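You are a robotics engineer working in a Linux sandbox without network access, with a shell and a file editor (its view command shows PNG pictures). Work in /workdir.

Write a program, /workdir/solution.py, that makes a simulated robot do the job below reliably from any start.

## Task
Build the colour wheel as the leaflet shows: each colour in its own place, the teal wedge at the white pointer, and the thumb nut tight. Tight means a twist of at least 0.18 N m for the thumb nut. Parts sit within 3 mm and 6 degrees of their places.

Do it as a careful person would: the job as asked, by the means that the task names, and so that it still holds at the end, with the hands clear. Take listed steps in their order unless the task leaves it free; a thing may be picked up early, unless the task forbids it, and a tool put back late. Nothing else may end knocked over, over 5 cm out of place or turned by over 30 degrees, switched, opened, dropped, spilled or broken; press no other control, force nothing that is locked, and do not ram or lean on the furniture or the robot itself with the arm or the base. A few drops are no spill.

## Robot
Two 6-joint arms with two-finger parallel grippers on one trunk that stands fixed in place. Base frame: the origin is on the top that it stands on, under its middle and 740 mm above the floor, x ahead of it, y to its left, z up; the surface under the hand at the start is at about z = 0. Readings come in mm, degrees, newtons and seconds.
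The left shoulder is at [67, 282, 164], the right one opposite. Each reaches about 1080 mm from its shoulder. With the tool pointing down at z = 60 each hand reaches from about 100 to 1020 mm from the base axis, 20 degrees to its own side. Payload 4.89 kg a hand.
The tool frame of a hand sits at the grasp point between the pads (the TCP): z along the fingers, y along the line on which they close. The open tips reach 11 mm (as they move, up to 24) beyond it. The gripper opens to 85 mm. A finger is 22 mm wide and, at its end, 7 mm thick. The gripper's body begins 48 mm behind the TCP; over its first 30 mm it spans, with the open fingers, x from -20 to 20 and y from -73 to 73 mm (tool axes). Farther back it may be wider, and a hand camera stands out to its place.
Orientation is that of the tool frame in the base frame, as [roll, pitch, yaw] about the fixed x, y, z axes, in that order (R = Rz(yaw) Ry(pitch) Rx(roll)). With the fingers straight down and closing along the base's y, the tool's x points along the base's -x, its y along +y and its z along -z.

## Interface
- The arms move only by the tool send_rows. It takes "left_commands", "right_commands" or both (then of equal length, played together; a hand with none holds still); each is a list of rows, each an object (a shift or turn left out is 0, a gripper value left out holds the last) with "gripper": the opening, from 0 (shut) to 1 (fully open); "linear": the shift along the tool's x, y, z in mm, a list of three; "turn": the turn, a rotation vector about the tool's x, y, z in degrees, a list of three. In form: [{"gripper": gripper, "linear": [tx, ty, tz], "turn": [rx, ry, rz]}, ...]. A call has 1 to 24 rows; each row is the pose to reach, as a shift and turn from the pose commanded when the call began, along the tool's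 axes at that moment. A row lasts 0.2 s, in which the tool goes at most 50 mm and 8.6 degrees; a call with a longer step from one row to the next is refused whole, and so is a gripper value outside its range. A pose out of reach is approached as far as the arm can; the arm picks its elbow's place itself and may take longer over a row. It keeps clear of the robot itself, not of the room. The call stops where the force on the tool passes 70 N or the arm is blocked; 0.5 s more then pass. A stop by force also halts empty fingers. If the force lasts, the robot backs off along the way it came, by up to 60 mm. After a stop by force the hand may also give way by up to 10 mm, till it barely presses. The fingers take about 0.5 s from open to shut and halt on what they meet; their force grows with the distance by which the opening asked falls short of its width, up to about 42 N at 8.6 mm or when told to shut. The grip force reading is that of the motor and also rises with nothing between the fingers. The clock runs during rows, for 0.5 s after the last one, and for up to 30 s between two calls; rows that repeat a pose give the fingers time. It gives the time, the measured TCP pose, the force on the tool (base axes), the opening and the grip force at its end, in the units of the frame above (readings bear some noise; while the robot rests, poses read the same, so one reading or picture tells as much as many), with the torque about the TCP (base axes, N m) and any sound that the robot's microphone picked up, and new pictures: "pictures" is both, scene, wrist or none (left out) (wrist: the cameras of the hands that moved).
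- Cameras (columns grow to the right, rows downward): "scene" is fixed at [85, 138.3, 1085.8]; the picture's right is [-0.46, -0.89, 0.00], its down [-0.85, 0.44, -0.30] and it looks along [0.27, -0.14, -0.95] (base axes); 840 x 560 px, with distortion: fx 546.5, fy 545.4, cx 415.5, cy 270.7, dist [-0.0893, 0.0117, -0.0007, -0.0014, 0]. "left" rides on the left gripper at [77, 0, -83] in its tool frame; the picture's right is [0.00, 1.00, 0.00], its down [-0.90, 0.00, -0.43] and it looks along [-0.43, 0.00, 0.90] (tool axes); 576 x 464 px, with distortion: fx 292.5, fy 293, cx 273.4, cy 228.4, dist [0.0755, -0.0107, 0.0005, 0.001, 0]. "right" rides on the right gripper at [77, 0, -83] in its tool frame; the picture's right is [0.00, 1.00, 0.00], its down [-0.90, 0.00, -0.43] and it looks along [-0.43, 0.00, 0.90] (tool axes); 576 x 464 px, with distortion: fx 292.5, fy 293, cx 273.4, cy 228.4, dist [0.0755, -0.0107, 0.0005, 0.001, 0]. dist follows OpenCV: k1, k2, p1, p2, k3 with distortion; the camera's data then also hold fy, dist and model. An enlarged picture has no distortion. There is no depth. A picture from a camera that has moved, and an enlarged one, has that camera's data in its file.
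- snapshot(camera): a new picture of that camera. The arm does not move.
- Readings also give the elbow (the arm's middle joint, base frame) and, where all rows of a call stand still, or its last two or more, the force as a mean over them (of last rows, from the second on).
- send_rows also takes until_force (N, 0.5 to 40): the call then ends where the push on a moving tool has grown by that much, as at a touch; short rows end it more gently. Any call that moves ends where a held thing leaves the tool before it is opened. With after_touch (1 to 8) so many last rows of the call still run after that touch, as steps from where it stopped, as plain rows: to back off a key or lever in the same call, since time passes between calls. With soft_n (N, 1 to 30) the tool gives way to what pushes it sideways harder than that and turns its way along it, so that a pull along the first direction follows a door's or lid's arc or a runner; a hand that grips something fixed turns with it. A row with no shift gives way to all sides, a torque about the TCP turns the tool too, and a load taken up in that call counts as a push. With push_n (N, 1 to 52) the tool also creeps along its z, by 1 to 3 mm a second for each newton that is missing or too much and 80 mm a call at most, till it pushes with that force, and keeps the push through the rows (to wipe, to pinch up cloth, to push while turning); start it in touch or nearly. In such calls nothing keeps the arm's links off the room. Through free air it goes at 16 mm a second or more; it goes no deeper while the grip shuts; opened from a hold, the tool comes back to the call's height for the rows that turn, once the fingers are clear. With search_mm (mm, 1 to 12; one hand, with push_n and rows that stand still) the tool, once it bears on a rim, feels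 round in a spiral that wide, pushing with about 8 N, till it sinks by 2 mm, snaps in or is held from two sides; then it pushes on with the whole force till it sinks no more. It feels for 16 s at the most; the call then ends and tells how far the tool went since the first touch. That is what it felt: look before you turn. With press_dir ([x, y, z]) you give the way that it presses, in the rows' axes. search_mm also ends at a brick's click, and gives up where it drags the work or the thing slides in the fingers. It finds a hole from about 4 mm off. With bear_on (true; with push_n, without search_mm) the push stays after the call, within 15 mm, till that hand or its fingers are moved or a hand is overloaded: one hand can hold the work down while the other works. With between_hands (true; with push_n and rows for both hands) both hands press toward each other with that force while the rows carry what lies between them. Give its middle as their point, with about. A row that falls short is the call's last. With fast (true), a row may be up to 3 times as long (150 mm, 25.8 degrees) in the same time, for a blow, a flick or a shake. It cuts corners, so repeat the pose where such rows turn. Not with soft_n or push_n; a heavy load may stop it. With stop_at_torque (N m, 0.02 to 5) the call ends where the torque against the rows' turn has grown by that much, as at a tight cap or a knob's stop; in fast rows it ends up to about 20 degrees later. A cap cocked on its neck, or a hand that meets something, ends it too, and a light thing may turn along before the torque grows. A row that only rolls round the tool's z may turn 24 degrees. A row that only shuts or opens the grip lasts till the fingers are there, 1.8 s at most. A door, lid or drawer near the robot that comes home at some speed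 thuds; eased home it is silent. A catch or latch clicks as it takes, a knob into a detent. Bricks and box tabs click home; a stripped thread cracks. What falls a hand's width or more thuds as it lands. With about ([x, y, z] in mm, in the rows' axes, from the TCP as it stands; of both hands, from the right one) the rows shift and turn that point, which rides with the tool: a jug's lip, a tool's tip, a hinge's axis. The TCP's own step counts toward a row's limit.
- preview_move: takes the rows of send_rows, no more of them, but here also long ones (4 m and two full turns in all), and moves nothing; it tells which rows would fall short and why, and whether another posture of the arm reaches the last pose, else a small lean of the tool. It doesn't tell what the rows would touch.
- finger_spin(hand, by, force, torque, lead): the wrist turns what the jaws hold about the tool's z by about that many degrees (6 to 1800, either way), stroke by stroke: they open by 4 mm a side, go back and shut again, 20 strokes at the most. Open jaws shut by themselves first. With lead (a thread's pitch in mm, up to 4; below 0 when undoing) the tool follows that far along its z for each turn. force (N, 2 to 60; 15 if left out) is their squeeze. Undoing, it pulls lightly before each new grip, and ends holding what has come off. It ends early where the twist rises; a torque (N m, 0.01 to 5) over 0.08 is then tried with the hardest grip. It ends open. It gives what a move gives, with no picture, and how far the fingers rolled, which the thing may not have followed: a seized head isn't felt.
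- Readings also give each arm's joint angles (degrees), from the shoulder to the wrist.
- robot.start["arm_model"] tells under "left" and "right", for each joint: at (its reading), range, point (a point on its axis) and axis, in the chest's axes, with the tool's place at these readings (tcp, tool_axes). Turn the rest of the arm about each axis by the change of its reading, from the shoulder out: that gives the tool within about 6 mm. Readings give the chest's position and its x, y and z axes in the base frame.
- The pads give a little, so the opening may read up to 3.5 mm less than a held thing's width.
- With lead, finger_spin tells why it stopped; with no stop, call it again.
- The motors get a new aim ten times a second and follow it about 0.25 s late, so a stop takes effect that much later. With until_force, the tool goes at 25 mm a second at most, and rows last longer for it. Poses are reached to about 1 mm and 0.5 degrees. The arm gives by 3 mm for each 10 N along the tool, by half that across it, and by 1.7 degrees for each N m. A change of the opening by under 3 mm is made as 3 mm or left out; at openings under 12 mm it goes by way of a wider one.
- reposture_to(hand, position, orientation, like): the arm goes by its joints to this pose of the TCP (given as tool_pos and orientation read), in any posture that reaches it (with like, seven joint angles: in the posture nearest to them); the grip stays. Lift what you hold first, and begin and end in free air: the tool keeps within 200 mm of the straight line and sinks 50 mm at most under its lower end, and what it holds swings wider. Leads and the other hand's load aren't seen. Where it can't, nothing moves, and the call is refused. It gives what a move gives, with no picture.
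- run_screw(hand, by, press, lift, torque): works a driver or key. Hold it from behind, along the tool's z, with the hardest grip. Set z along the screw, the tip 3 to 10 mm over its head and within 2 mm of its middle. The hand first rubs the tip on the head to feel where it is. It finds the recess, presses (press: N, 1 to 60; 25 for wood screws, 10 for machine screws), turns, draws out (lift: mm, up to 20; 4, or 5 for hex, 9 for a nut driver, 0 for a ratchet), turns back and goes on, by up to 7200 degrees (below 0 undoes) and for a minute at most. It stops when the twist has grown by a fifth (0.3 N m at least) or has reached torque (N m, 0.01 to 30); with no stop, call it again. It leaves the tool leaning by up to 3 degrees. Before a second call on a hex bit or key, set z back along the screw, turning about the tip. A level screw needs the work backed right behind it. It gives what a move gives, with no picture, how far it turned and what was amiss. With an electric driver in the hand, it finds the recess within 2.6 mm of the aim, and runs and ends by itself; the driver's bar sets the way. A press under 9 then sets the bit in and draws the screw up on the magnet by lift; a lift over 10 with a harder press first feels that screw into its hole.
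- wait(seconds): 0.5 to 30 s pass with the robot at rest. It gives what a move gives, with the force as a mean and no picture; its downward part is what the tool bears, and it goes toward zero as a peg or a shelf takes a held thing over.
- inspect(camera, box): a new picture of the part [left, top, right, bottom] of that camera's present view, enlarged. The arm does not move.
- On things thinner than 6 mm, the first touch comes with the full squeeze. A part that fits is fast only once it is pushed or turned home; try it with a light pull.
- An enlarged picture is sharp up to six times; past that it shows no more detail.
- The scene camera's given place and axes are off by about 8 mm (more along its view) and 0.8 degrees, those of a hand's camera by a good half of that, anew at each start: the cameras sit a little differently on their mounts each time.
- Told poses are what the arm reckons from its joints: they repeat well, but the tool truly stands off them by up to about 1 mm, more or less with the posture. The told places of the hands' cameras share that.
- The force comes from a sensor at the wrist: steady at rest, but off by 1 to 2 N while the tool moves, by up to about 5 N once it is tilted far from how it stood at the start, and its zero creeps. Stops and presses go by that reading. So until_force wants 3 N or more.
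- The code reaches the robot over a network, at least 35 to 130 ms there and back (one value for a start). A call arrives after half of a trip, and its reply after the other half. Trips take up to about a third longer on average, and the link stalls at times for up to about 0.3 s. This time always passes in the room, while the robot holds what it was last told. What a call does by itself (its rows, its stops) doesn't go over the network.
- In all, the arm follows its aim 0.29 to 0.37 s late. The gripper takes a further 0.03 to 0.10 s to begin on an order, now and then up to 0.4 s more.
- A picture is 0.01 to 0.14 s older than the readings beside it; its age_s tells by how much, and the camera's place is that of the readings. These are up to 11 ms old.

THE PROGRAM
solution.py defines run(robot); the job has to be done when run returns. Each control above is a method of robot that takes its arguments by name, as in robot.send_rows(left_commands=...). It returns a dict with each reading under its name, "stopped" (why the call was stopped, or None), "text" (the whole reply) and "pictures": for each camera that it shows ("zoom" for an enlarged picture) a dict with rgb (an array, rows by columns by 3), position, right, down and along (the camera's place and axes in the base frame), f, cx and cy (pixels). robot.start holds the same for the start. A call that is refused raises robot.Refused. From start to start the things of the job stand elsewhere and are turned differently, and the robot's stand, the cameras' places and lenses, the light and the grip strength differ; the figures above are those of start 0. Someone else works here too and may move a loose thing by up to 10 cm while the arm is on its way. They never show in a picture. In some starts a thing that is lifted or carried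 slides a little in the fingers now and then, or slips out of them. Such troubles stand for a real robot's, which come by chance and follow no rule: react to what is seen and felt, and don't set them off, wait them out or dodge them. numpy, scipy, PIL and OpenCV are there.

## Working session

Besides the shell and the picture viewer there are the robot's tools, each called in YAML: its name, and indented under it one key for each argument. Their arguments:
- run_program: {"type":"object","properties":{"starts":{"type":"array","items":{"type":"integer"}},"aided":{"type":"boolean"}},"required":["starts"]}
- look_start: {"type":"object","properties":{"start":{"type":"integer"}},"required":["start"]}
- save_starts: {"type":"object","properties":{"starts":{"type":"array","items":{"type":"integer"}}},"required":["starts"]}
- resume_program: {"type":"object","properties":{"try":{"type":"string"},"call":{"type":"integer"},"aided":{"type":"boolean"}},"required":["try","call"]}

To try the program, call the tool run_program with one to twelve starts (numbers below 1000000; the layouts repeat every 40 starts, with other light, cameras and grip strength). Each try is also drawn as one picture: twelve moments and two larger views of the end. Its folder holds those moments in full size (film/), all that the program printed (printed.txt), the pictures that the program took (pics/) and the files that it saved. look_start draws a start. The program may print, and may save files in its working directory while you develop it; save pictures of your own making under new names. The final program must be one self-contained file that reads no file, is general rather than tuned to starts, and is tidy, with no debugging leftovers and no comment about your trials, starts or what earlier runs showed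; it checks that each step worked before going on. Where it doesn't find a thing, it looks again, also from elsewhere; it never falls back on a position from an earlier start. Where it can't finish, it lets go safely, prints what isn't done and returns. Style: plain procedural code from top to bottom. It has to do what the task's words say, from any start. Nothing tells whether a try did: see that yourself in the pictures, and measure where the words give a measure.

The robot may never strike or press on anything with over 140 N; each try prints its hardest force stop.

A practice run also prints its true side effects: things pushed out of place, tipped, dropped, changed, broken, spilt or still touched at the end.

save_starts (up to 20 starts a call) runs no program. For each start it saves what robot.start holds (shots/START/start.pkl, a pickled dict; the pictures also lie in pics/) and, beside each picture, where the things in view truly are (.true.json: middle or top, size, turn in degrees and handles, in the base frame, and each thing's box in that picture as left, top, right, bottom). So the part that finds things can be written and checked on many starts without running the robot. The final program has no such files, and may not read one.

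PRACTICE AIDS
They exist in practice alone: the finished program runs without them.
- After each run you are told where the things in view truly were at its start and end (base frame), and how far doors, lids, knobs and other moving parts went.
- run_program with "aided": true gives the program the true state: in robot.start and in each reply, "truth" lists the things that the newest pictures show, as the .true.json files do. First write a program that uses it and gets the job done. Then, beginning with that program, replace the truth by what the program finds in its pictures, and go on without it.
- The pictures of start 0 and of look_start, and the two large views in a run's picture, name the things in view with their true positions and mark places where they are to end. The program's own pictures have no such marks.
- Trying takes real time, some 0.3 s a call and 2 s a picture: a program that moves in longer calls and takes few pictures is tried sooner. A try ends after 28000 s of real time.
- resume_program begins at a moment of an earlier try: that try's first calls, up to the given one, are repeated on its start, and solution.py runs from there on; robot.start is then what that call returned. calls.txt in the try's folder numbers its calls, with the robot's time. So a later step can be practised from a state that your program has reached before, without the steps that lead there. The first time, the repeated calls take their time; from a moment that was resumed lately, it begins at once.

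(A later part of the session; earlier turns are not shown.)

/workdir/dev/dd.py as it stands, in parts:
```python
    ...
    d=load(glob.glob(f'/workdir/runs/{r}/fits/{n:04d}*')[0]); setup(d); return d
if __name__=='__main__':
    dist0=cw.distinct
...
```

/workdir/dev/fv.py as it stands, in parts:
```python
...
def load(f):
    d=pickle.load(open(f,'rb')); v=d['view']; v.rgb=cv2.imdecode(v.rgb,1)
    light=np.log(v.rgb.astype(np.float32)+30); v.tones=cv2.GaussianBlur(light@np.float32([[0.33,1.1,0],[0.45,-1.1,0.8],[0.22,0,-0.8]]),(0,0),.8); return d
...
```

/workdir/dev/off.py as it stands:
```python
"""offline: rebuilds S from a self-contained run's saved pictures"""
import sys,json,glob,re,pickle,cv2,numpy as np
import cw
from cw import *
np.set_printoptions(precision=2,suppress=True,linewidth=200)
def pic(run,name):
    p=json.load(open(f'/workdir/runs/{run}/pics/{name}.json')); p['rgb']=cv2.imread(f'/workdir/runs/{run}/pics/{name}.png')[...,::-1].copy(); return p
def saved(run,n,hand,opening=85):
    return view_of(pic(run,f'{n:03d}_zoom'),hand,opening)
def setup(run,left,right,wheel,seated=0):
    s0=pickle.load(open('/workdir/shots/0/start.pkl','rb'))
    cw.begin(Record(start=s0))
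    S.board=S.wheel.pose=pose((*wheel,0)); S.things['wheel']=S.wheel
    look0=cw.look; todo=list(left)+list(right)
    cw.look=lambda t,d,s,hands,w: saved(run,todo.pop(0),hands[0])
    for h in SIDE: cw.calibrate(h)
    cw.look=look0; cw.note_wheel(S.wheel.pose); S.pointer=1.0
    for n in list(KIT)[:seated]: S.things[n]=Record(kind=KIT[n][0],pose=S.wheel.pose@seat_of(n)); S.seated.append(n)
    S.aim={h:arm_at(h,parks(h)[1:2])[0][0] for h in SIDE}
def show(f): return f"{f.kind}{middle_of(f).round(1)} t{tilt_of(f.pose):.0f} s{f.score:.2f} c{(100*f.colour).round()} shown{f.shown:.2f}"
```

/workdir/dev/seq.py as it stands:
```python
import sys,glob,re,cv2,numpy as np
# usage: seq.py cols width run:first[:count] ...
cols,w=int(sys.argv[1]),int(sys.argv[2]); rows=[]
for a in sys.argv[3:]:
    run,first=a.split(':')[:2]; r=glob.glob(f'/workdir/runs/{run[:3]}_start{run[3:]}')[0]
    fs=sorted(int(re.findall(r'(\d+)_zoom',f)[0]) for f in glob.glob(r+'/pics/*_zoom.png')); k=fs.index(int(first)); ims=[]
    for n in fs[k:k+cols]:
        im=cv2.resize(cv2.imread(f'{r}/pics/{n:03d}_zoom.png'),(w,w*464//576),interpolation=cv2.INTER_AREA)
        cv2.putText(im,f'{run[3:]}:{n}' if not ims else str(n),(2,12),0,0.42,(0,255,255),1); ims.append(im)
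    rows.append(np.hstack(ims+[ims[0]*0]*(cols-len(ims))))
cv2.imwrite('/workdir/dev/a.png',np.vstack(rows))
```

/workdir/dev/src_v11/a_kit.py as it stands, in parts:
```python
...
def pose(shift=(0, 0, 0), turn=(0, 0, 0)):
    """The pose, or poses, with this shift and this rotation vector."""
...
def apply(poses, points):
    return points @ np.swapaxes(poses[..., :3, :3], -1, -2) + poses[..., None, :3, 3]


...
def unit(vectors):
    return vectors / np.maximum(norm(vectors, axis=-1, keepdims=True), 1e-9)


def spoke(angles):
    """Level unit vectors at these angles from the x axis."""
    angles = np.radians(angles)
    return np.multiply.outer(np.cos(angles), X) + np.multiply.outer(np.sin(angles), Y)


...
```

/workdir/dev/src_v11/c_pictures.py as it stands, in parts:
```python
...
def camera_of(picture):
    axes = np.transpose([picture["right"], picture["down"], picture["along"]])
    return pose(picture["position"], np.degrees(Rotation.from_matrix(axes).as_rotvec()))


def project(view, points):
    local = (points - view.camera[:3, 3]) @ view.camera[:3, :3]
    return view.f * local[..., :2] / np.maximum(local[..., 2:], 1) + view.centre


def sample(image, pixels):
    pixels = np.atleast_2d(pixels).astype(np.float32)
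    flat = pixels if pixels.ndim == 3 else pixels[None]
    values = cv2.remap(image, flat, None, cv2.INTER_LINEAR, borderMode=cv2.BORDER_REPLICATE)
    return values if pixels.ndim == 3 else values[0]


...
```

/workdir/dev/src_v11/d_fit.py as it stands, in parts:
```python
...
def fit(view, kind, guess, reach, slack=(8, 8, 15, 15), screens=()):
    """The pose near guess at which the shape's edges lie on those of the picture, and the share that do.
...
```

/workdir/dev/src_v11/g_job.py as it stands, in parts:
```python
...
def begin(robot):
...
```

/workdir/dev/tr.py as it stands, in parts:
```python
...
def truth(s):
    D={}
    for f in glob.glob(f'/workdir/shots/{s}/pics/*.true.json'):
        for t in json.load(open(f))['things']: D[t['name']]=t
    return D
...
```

View /workdir/dev/b.png

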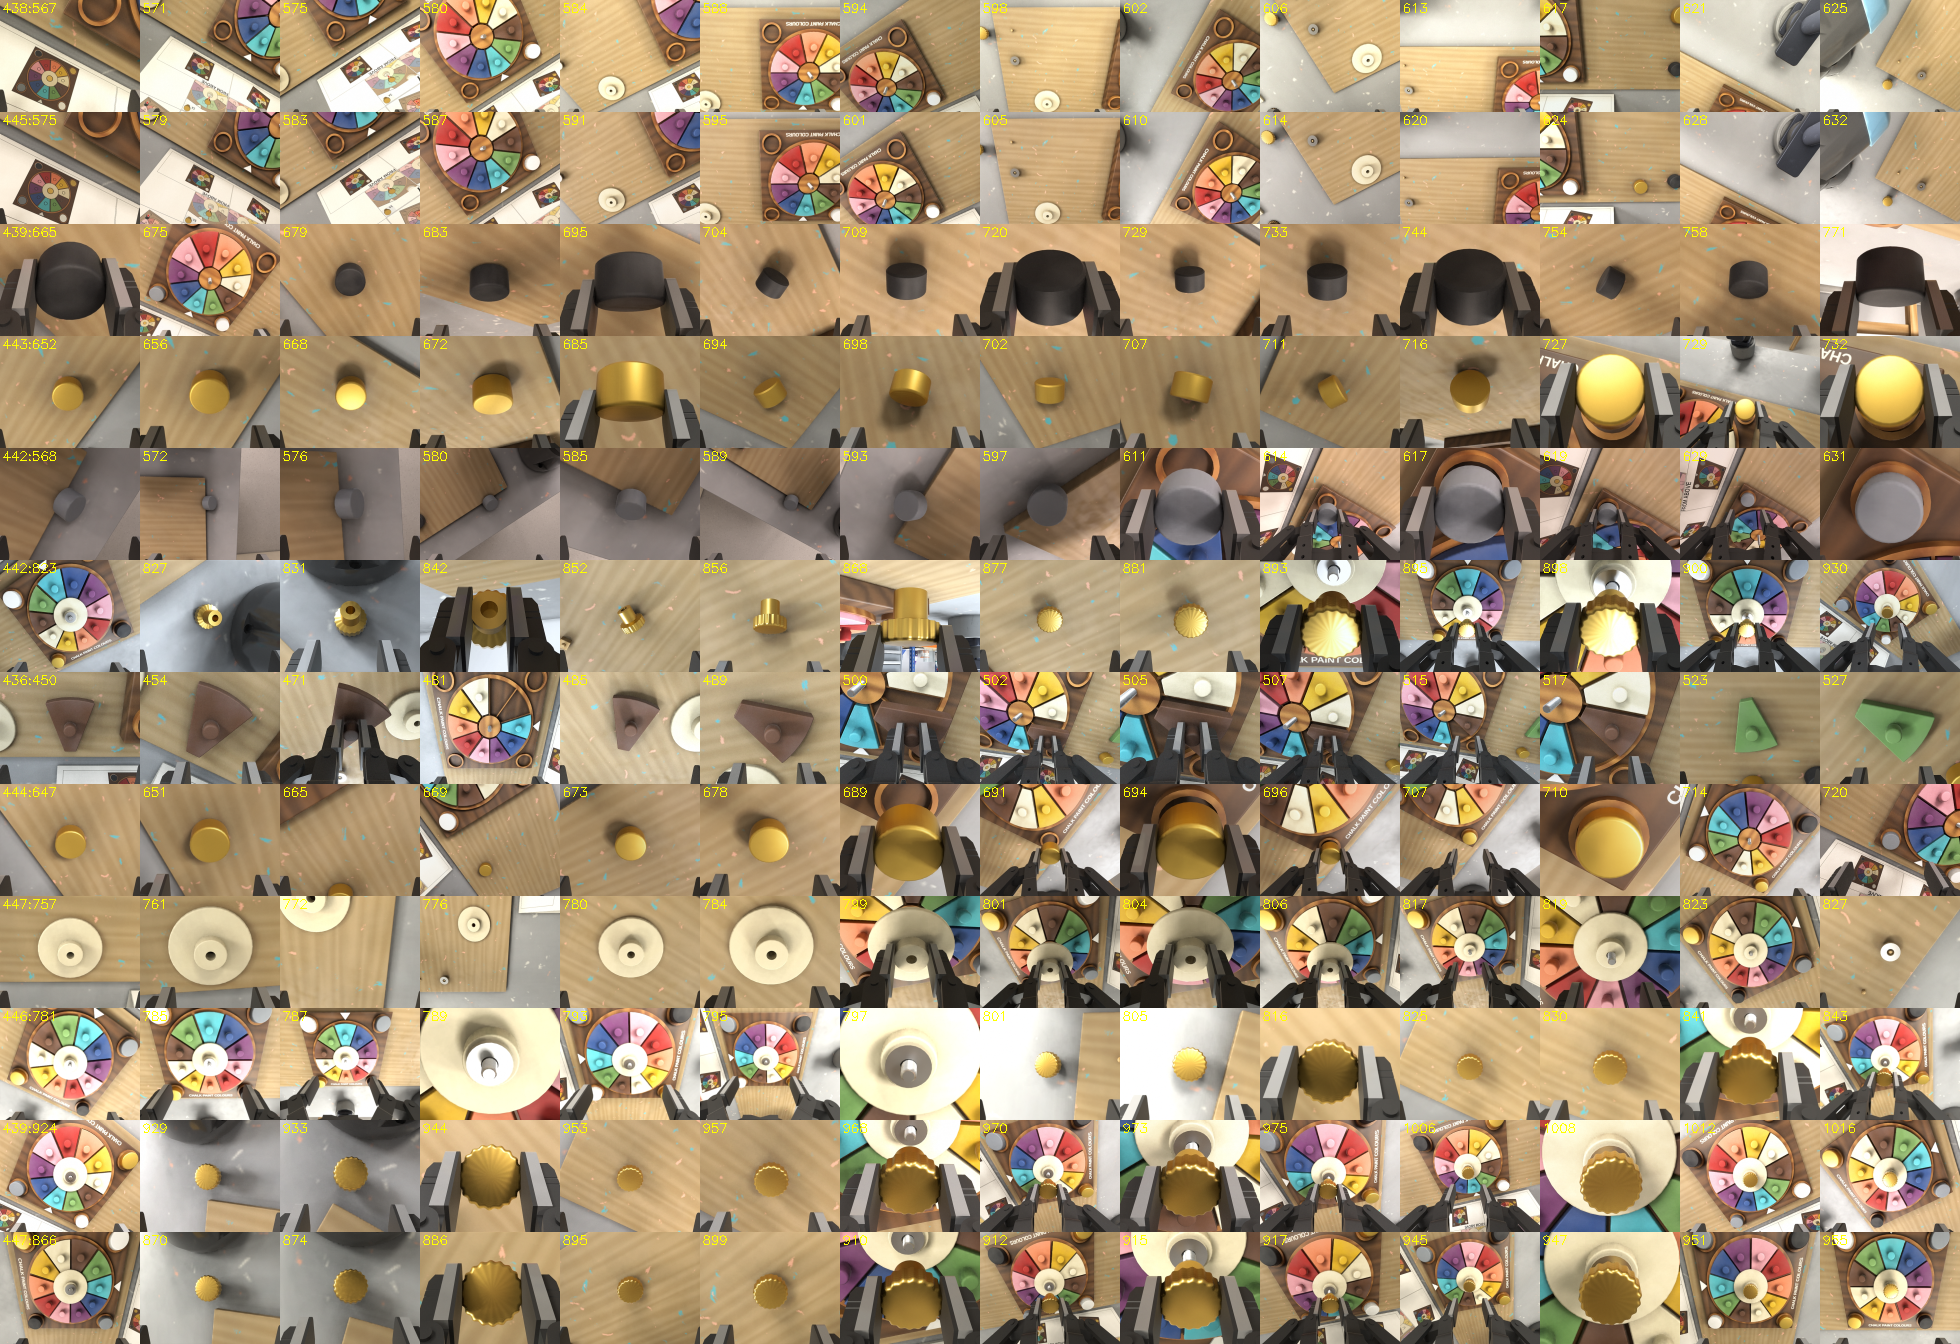

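View /workdir/dev/a.png

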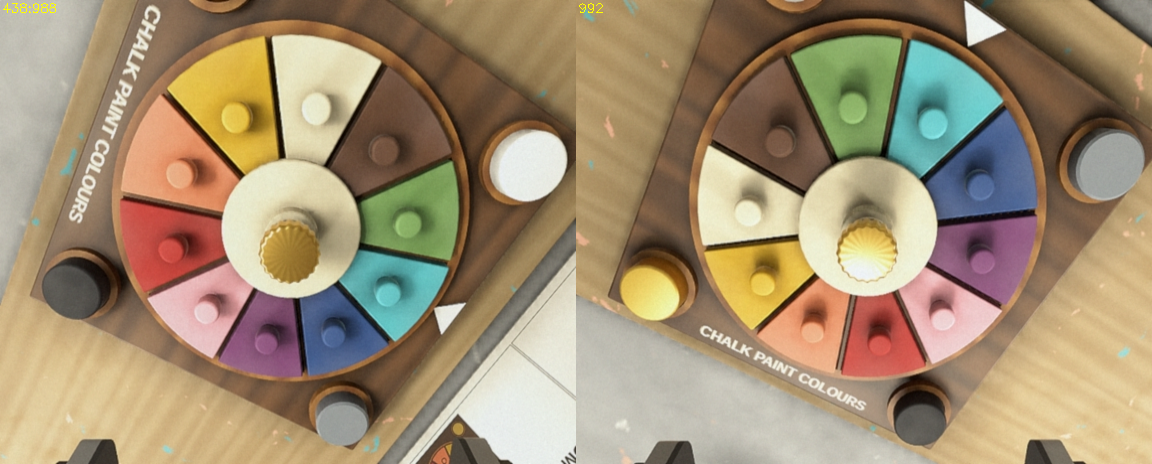

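```bash
cd /workdir; python3 - <<'E'
import glob,re
for s,f in (439,606),(443,652):
    r=f'runs/047_start{s}'
    fs=sorted(int(re.findall(r'(\d+)_zoom',x)[0]) for x in glob.glob(r+'/pics/*_zoom.png')); k=fs.index(f); print(s,fs[k:k+32])
E
python3 dev/seq.py 6 300 047439:606 047439:665 047439:709 047439:758 047443:652 047443:698
```

```text
439 [606, 610, 624, 626, 629, 631, 641, 643, 651, 653, 665, 675, 679, 683, 695, 704, 709, 720, 729, 733, 744, 754, 758, 771, 773, 776, 778, 790, 792, 796, 800, 811]
443 [652, 656, 668, 672, 685, 694, 698, 702, 707, 711, 716, 727, 729, 732, 734, 744, 746, 752, 756, 758, 760, 764, 766, 768, 772, 776, 788, 790, 793, 795, 803, 805]
```

View /workdir/dev/a.png

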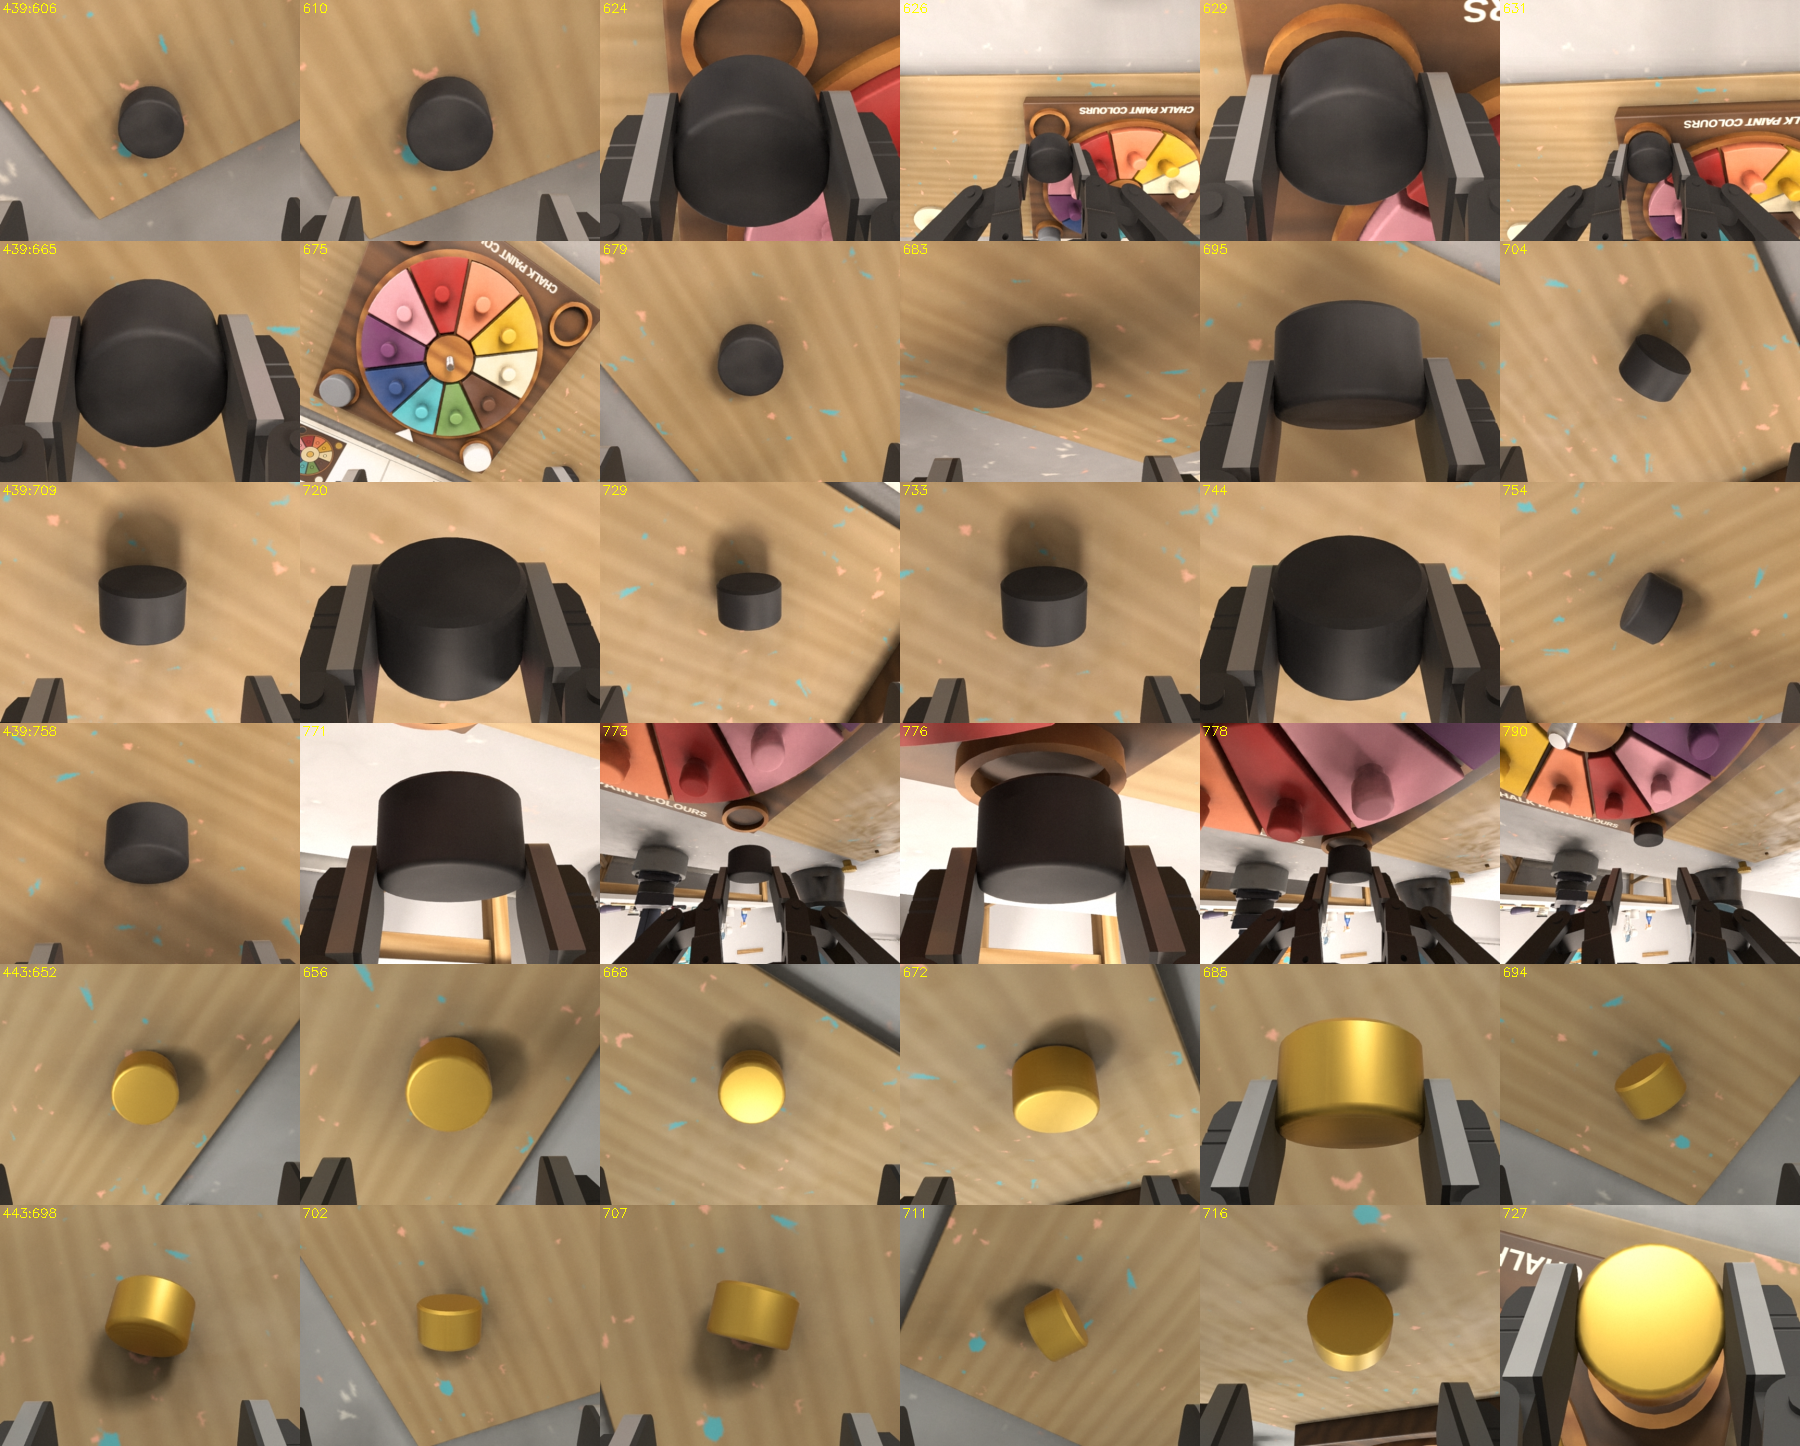

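```bash
cd /workdir/dev; export OMP_NUM_THREADS=1 OPENBLAS_NUM_THREADS=1; sed -n '/^def open_edges/,/^def best_of/p' src/d_fit.py; cat > discset.py <<'E'
"""collects every picture that is centred on a disc (close looks, stand-offs, held, seated) with a fitted pose"""
from off import *
import time
s0=pickle.load(open('/workdir/shots/0/start.pkl','rb')); cw.begin(Record(start=s0))
out=[]
for r in sorted(sum((glob.glob(f'/workdir/runs/{a}_start*') for a in sys.argv[2:]),[])):
    run=r.split('/')[-1]
    fs=sorted(int(re.findall(r'(\d+)_zoom',f)[0]) for f in glob.glob(r+'/pics/*_zoom.png'))
    calls=[l.split() for l in open(r+'/calls.txt')]
    idx=[k for k,c in enumerate(calls) if c[3]=='inspect']
    k0=int(run[-3:])
    from tr import truth
    t=truth(k0%40); wheel=np.array(t['hub plate']['centre'][:2])+(-110,300) if 0 else None
    for k,n in zip(idx,fs):
        if calls[k-2][3]!='inspect': continue
        p=json.load(open(f'{r}/pics/{n:03d}_zoom.json'))
        c=camera_of(p); ray=c[:3,:3]@np.array([(288-p['cx'])/p['f'],(232-p['cy'])/p['f'],1]); d=(47-c[2,3])/ray[2]
        span=576/p['f']*d
        if 70<span<83: out.append((run,n,c[:3,3]+d*ray,span))
print(len(out)); pickle.dump(out,open(sys.argv[1],'wb'))
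import collections; print(collections.Counter(o[0] for o in out).values()); print(np.histogram([o[3] for o in out],13,(70,83)))
E
python3 discset.py seatpics.pkl 044 045 047
```

```text
def open_edges(view, kind, at, screens=()):
    """The edge samples of a shape that nothing hides."""
    edges, eye = SHAPES[kind].edges, apply(inv(at), view.camera[:3, 3])
    seen = in_sight(view, apply(at, edges[:, :3]), screens)
    for planes in SHAPES[kind].solids:
        seen &= ~behind(planes, edges[:, :3], eye, -0.3)
    return edges[seen]


def nearest_edges(view, points, across, reach, pixel, falling):
    """How far across from each point the picture has a sharp edge, and how sure that edge is.

    At the points marked as falling, only an edge that is darker on its outer side counts.
    """
    middle = project(view, points)
    normal = project(view, points + 0.75 * pixel * across) - middle
    count = int(reach / pixel / 0.75) + 5
    scan = middle[:, None] + np.arange(-count, count + 1)[:, None] * normal[:, None]
    sideways = 2 * normal[:, None, ::-1] * (1, -1)
    one, two, three = (sample(view.tones, scan + side * sideways) for side in (-1, 0, 1))
    profile = (one + two + three) / 3
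    change = profile[:, 2:] - profile[:, :-2]
    slope = norm(change, axis=2) / 1.5
    slope[falling] *= change[falling, :, 0] < 0
    before, here, after = slope[:, 3:-5], slope[:, 4:-4], slope[:, 5:-3]
    sharp = here - np.minimum(slope[:, :-8], slope[:, 8:]) - norm(one - three, axis=2)[:, 5:-5] / 4
    sharp = np.maximum(sharp, 0) * ((here >= before) & (here >= after))
    offsets = 0.75 * pixel * np.arange(5 - count, count - 4)
    best = np.arange(len(points)), (np.sqrt(sharp) * np.exp(-(offsets / reach) ** 2)).argmax(1)
    before, here, after, sharp = before[best], here[best], after[best], sharp[best]
    between = np.clip(0.5 * (before - after) / np.minimum(before - 2 * here + after, -1e-6), -1, 1)
    return offsets[best[1]] + 0.75 * pixel * between, sharp ** 2 / (sharp ** 2 + FAINT ** 2)


def fit(view, kind, guess, reach, slack=(8, 8, 15, 15), screens=()):
    """The pose near guess at which the shape's edges lie on those of the picture, and the share that do.

    Edges are sought within reach; slack is how far the guess may be off: sideways, in height, in tilt and in yaw.
    """
    at, pivot = guess, pose(SHAPES[kind].middle)
    pixel = norm(guess[:3, 3] - view.camera[:3, 3]) / view.f
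    finest = max(3 * pixel, 1.0)
    stiffness = np.repeat([*slack[:2], *np.radians(slack[2:])], (2, 1, 2, 1)) ** -2
    for k, reach in enumerate(np.r_[np.geomspace(max(reach, finest), finest, 5), finest]):
        if k % 3 == 0:
            edges = open_edges(view, kind, at, screens)
        points, across, weight = outline(view, edges, at)
        if len(points) < 12:
            return guess, 0.0
        offset, sure = nearest_edges(view, points, across, reach, pixel, (kind == "wheel") & (points[:, 2] > 40))
        centre = (at @ pivot)[:3, 3]
        levers = np.c_[across, np.cross(points - centre, across)]
        drift = np.r_[centre - (guess @ pivot)[:3, 3], np.radians(turn_of(at @ inv(guess)))]
        change = np.zeros(6)
        for scale in reach * np.array([0.5, 0.25, 0.15, 0.12]):
            trust = weight * sure / (scale ** 2 + (offset - levers @ change) ** 2) / 4
            change = np.linalg.solve(levers.T * trust @ levers + np.diag(stiffness),
                                     levers.T @ (trust * offset) - stiffness * drift)
        at = pose(centre + change[:3], np.degrees(change[3:])) @ pose(-centre) @ at
    close = np.exp(-((offset - levers @ change) / ((0.6 if kind == "nut" else 0.2) + 0.8 * pixel)) ** 2)
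    facing = across @ view.camera[:3, :2]
    sides = 2 * (facing[:, 0] > 0) + (facing[:, 1] > 0)
    held, all_of = np.bincount(sides, weight * sure * close, 4), np.bincount(sides, weight, 4)
    return at, float(0.6 * held.sum() / all_of.sum() + 0.4 * (held / (all_of + 1e-9))[all_of > weight.sum() / 10].min())


def best_of(fits):
294
dict_values([9, 9, 9, 9, 7, 9, 11, 5, 5, 9, 9, 9, 9, 9, 7, 7, 9, 5, 9, 7, 9, 9, 7, 9, 7, 7, 11, 9, 5, 9, 9, 7, 9, 7, 11, 7])
(array([ 1,  9, 36, 23, 24, 49, 44, 30, 36, 24,  7,  8,  3]), array([70., 71., 72., 73., 74., 75., 76., 77., 78., 79., 80., 81., 82., 83.]))
```

```bash
cd /workdir/dev; export OMP_NUM_THREADS=1 OPENBLAS_NUM_THREADS=1; cat > rim.py <<'E'
from off import *
def rim_profiles(view,at):
    """tones across the crease of the face that the camera sees"""
    eye=apply(inv(at),view.camera[:3,3])[0]
    height=22 if eye[2]>11 else 0
    cap=Z*np.sign(eye[2]-11)
    angles=np.degrees(np.arctan2(eye[1],eye[0]))+np.linspace(-48,48,49)
    way=np.arange(-5,5.01,0.2)  # from the face over the rim and down the wall
    out=spoke(angles)[:,None]
    pts=out*(18+np.minimum(way,0))[:,None]+height*Z-cap*np.maximum(way,0)[:,None]
    sight=unit(eye-height*Z-18*spoke(angles))
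    across=unit(np.cross(np.cross(Z,spoke(angles)),sight))
    pts=(18*spoke(angles)+height*Z)[:,None]+way[:,None]*across[:,None]
    pts=apply(at,pts.reshape(-1,3)).reshape(pts.shape)
    return sample(view.tones,project(view,pts)),np.degrees(np.arccos(abs(unit(eye-height*Z)[2])))
def rim_width(view,at):
    t,slant=rim_profiles(view,at)
    t=cv2.blur(t,(1,7))[3:-3:3]
    g=norm(t[:,2:]-t[:,:-2],axis=2)/0.4
    g=g[:,9:-9]
    return g.sum()*0.2/g.max(1).sum(),slant,g.max(1).mean()
if __name__=='__main__':
    s0=pickle.load(open('/workdir/shots/0/start.pkl','rb')); cw.begin(Record(start=s0)); res=[]
    for run,n,p,span in pickle.load(open('seatpics.pkl','rb')):
        v=saved(run,n,'left',46)
        at,s=fit(v,'disc',pose(p-11*Z),6,(8,3,1,15)); at,s=fit(v,'disc',at,2,(8,3,1,15))
        if s>0.55: res.append((run,n,at,s,*rim_width(v,at)))
    pickle.dump(res,open('seatfits.pkl','wb')); print(len(res))
    res.sort(key=lambda r:r[4]); print(np.percentile([r[4] for r in res],[0,2,5,10,25,50,75,100]))
    ims=[]
    for r in res[:18]:
        im=cv2.resize(cv2.imread(f'/workdir/runs/{r[0]}/pics/{r[1]:03d}_zoom.png'),(300,242),interpolation=cv2.INTER_AREA)
        cv2.putText(im,f'{r[0][-3:]}:{r[1]} w{r[4]:.2f} s{r[3]:.2f} a{r[5]:.0f}',(2,14),0,0.5,(0,255,255),1); ims.append(im)
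    cv2.imwrite('a.png',np.vstack([np.hstack(ims[i:i+6]) for i in range(0,18,6)]))
E
time python3 rim.py
```

```text
121
[0.78 0.81 1.01 1.18 1.44 1.66 1.85 2.39]
real	0m15.716s
user	0m14.788s
sys	0m0.480s
```

View /workdir/dev/a.png

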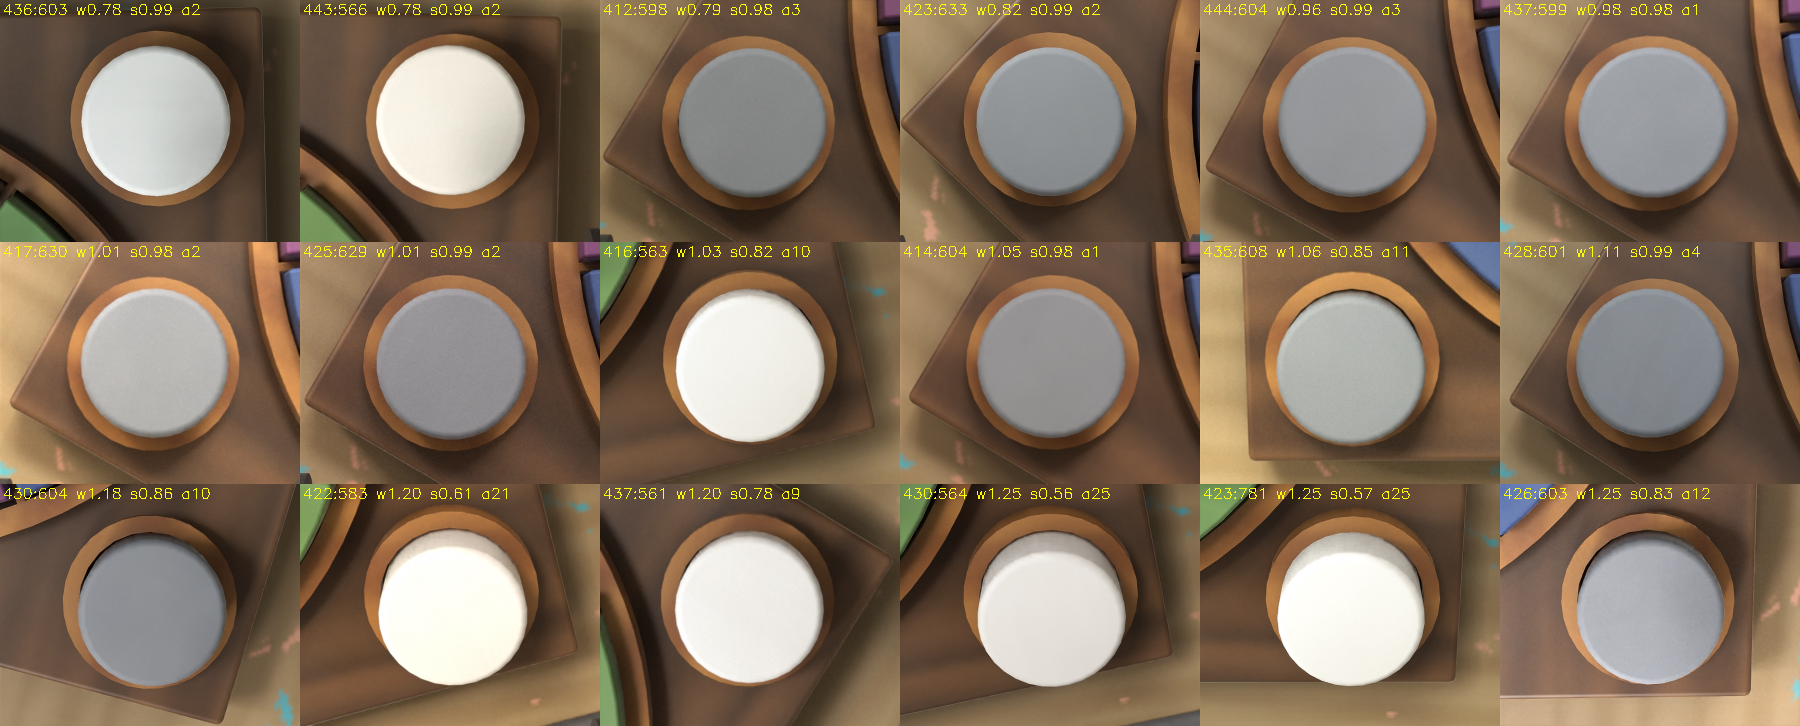

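```bash
cd /workdir/dev; export OMP_NUM_THREADS=1 OPENBLAS_NUM_THREADS=1; cat > seatsheet.py <<'E'
import pickle,cv2,numpy as np,sys
P=pickle.load(open(sys.argv[1],'rb')); ims=[]; 
for run in sorted({p[0] for p in P}):
    seen=[]
    for r,n,p,span in P:
        if r!=run or any(np.linalg.norm(p-q)<30 for q in seen): continue
        im=cv2.imread(f'/workdir/runs/{r}/pics/{n:03d}_zoom.png')
        ring=np.median(im[[20,20,440,440],[60,520,60,520]].astype(float).mean(1))
        if not(abs(p[0]-355)>70 and abs(p[0]-305)>70 or abs(p[0]-400)<12 or abs(p[0]-258)<12): continue
        seen.append(p); c=im[62:402,118:458].astype(np.float32)
        m=np.median(c[120:220,120:220]); c=np.clip((c-m)*(2.6 if m<90 else 1.5)+150,0,255).astype(np.uint8)
        c=cv2.resize(c,(165,165),interpolation=cv2.INTER_AREA); cv2.putText(c,f'{r[-3:]}:{n}',(2,11),0,0.4,(0,255,255),1); ims.append(c)
print(len(ims))
while len(ims)%12: ims.append(ims[0]*0)
rows=[np.hstack(ims[i:i+12]) for i in range(0,len(ims),12)]
cv2.imwrite('a.png',np.vstack(rows[:6]))
if len(rows)>6: cv2.imwrite('b.png',np.vstack(rows[6:]))
E
python3 seatsheet.py seatpics.pkl
```

```text
144
```

View /workdir/dev/a.png

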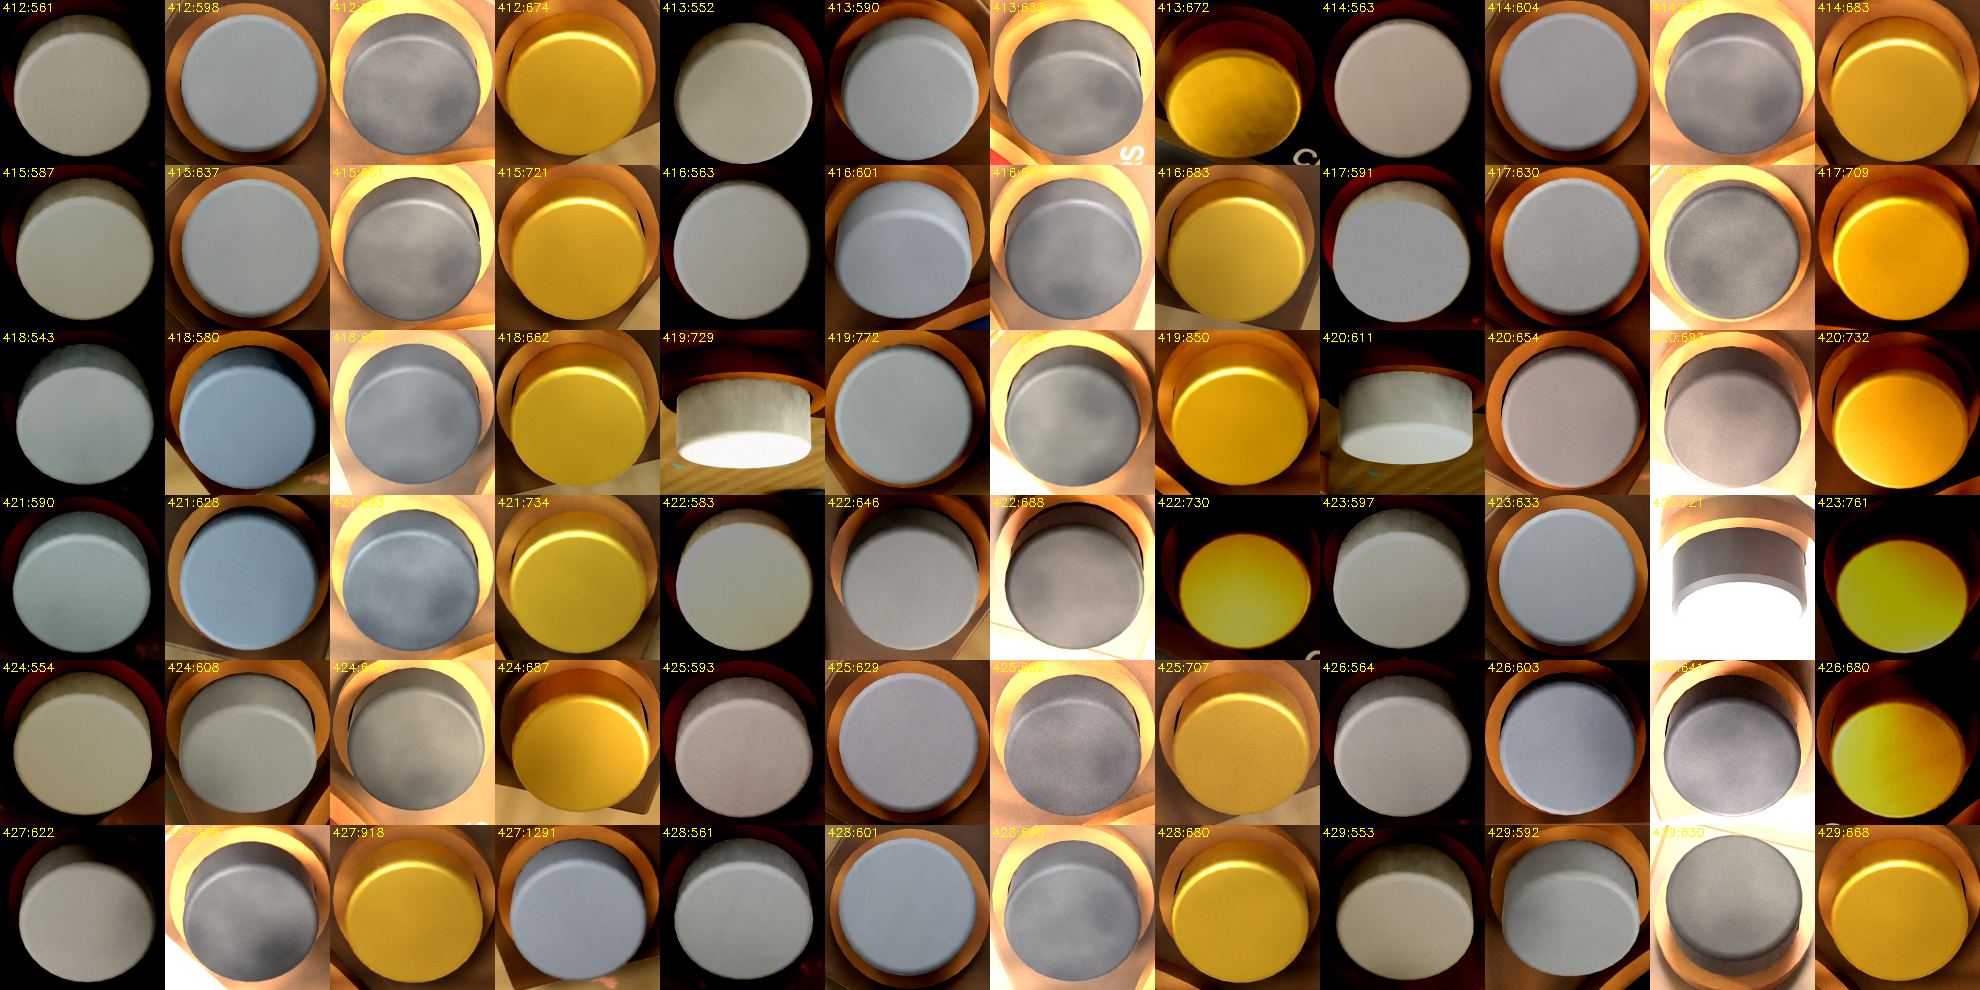

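View /workdir/dev/b.png

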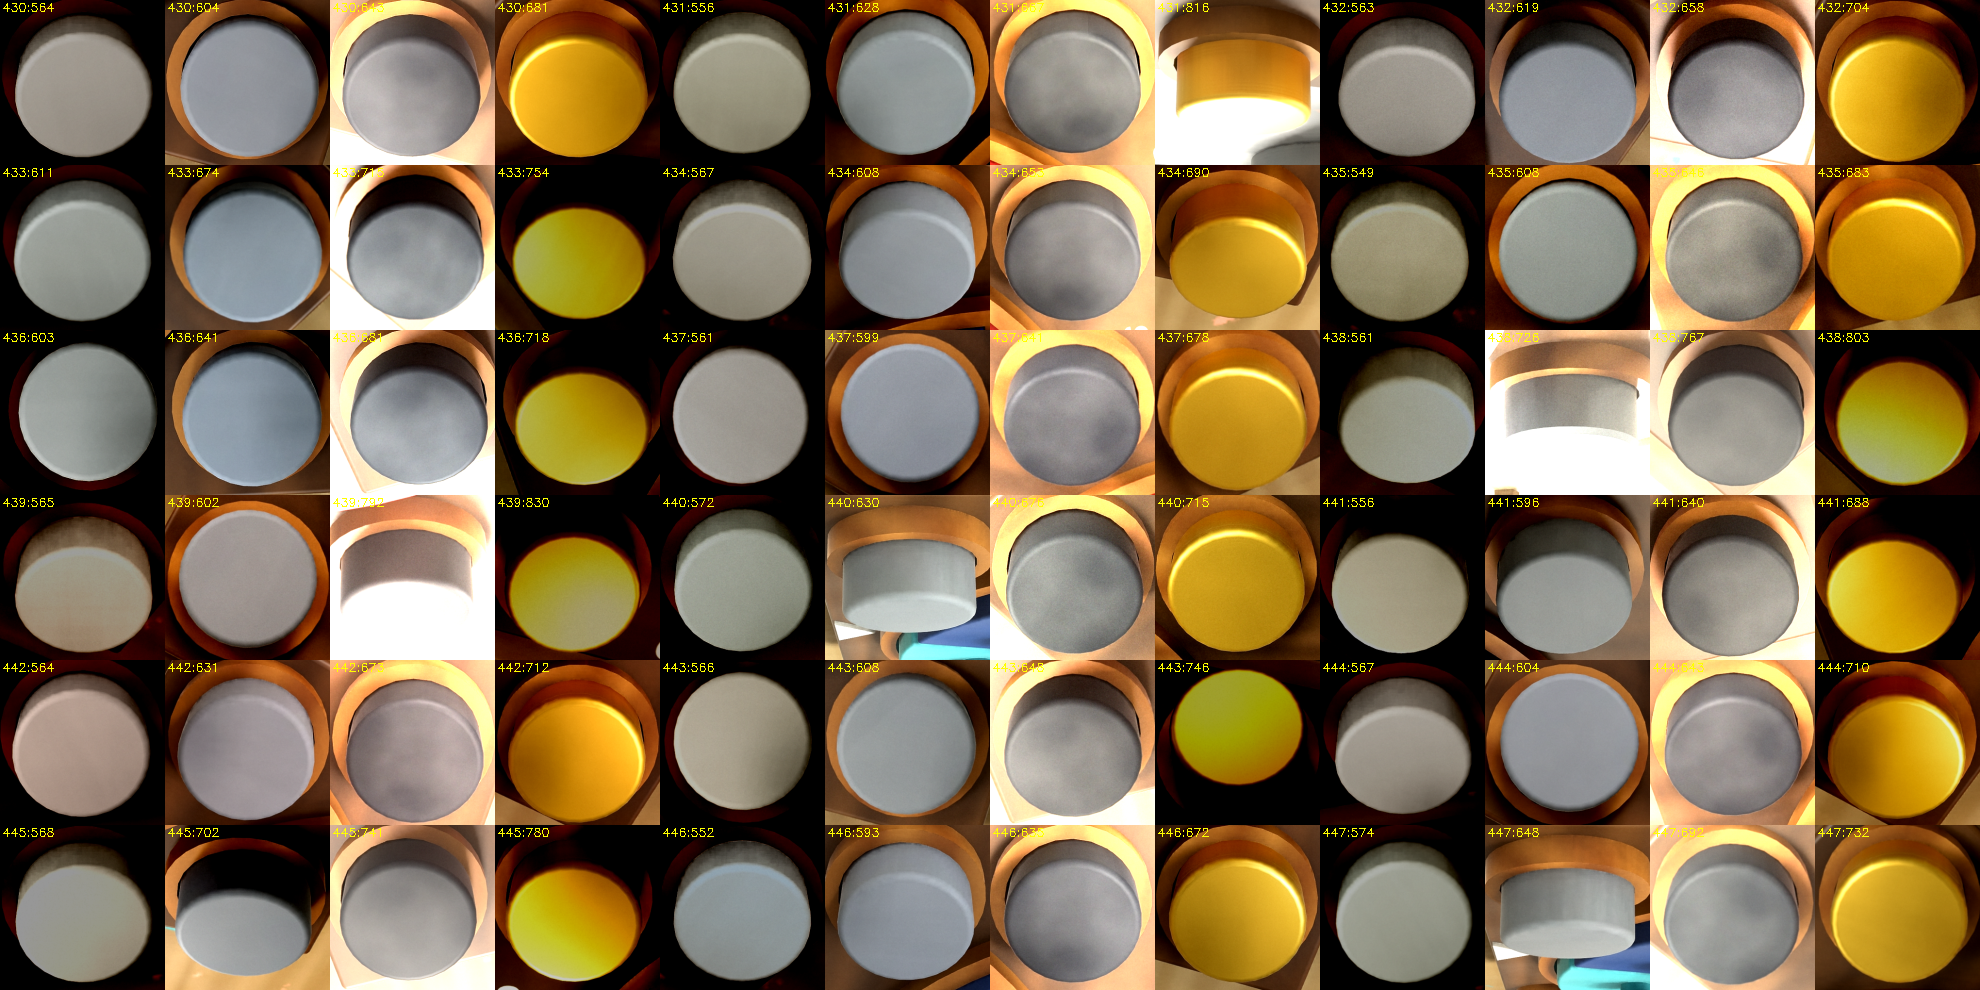

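```bash
cd /workdir/dev; python3 - <<'E'
import cv2,glob,numpy as np
ims=[]
for s,n in (419,729),(420,611),(423,721),(431,816),(438,726),(439,792),(440,630),(445,702),(447,648),(417,591):
    r=glob.glob(f'/workdir/runs/04[457]_start{s}')[0]
    im=cv2.imread(f'{r}/pics/{n:03d}_zoom.png')[80:400,98:478].copy(); cv2.putText(im,f'{s}:{n}',(2,14),0,0.5,(0,255,255),1); ims.append(im)
cv2.imwrite('a.png',np.vstack([np.hstack(ims[:5]),np.hstack(ims[5:])]))
E
```

```text
(no output)
```

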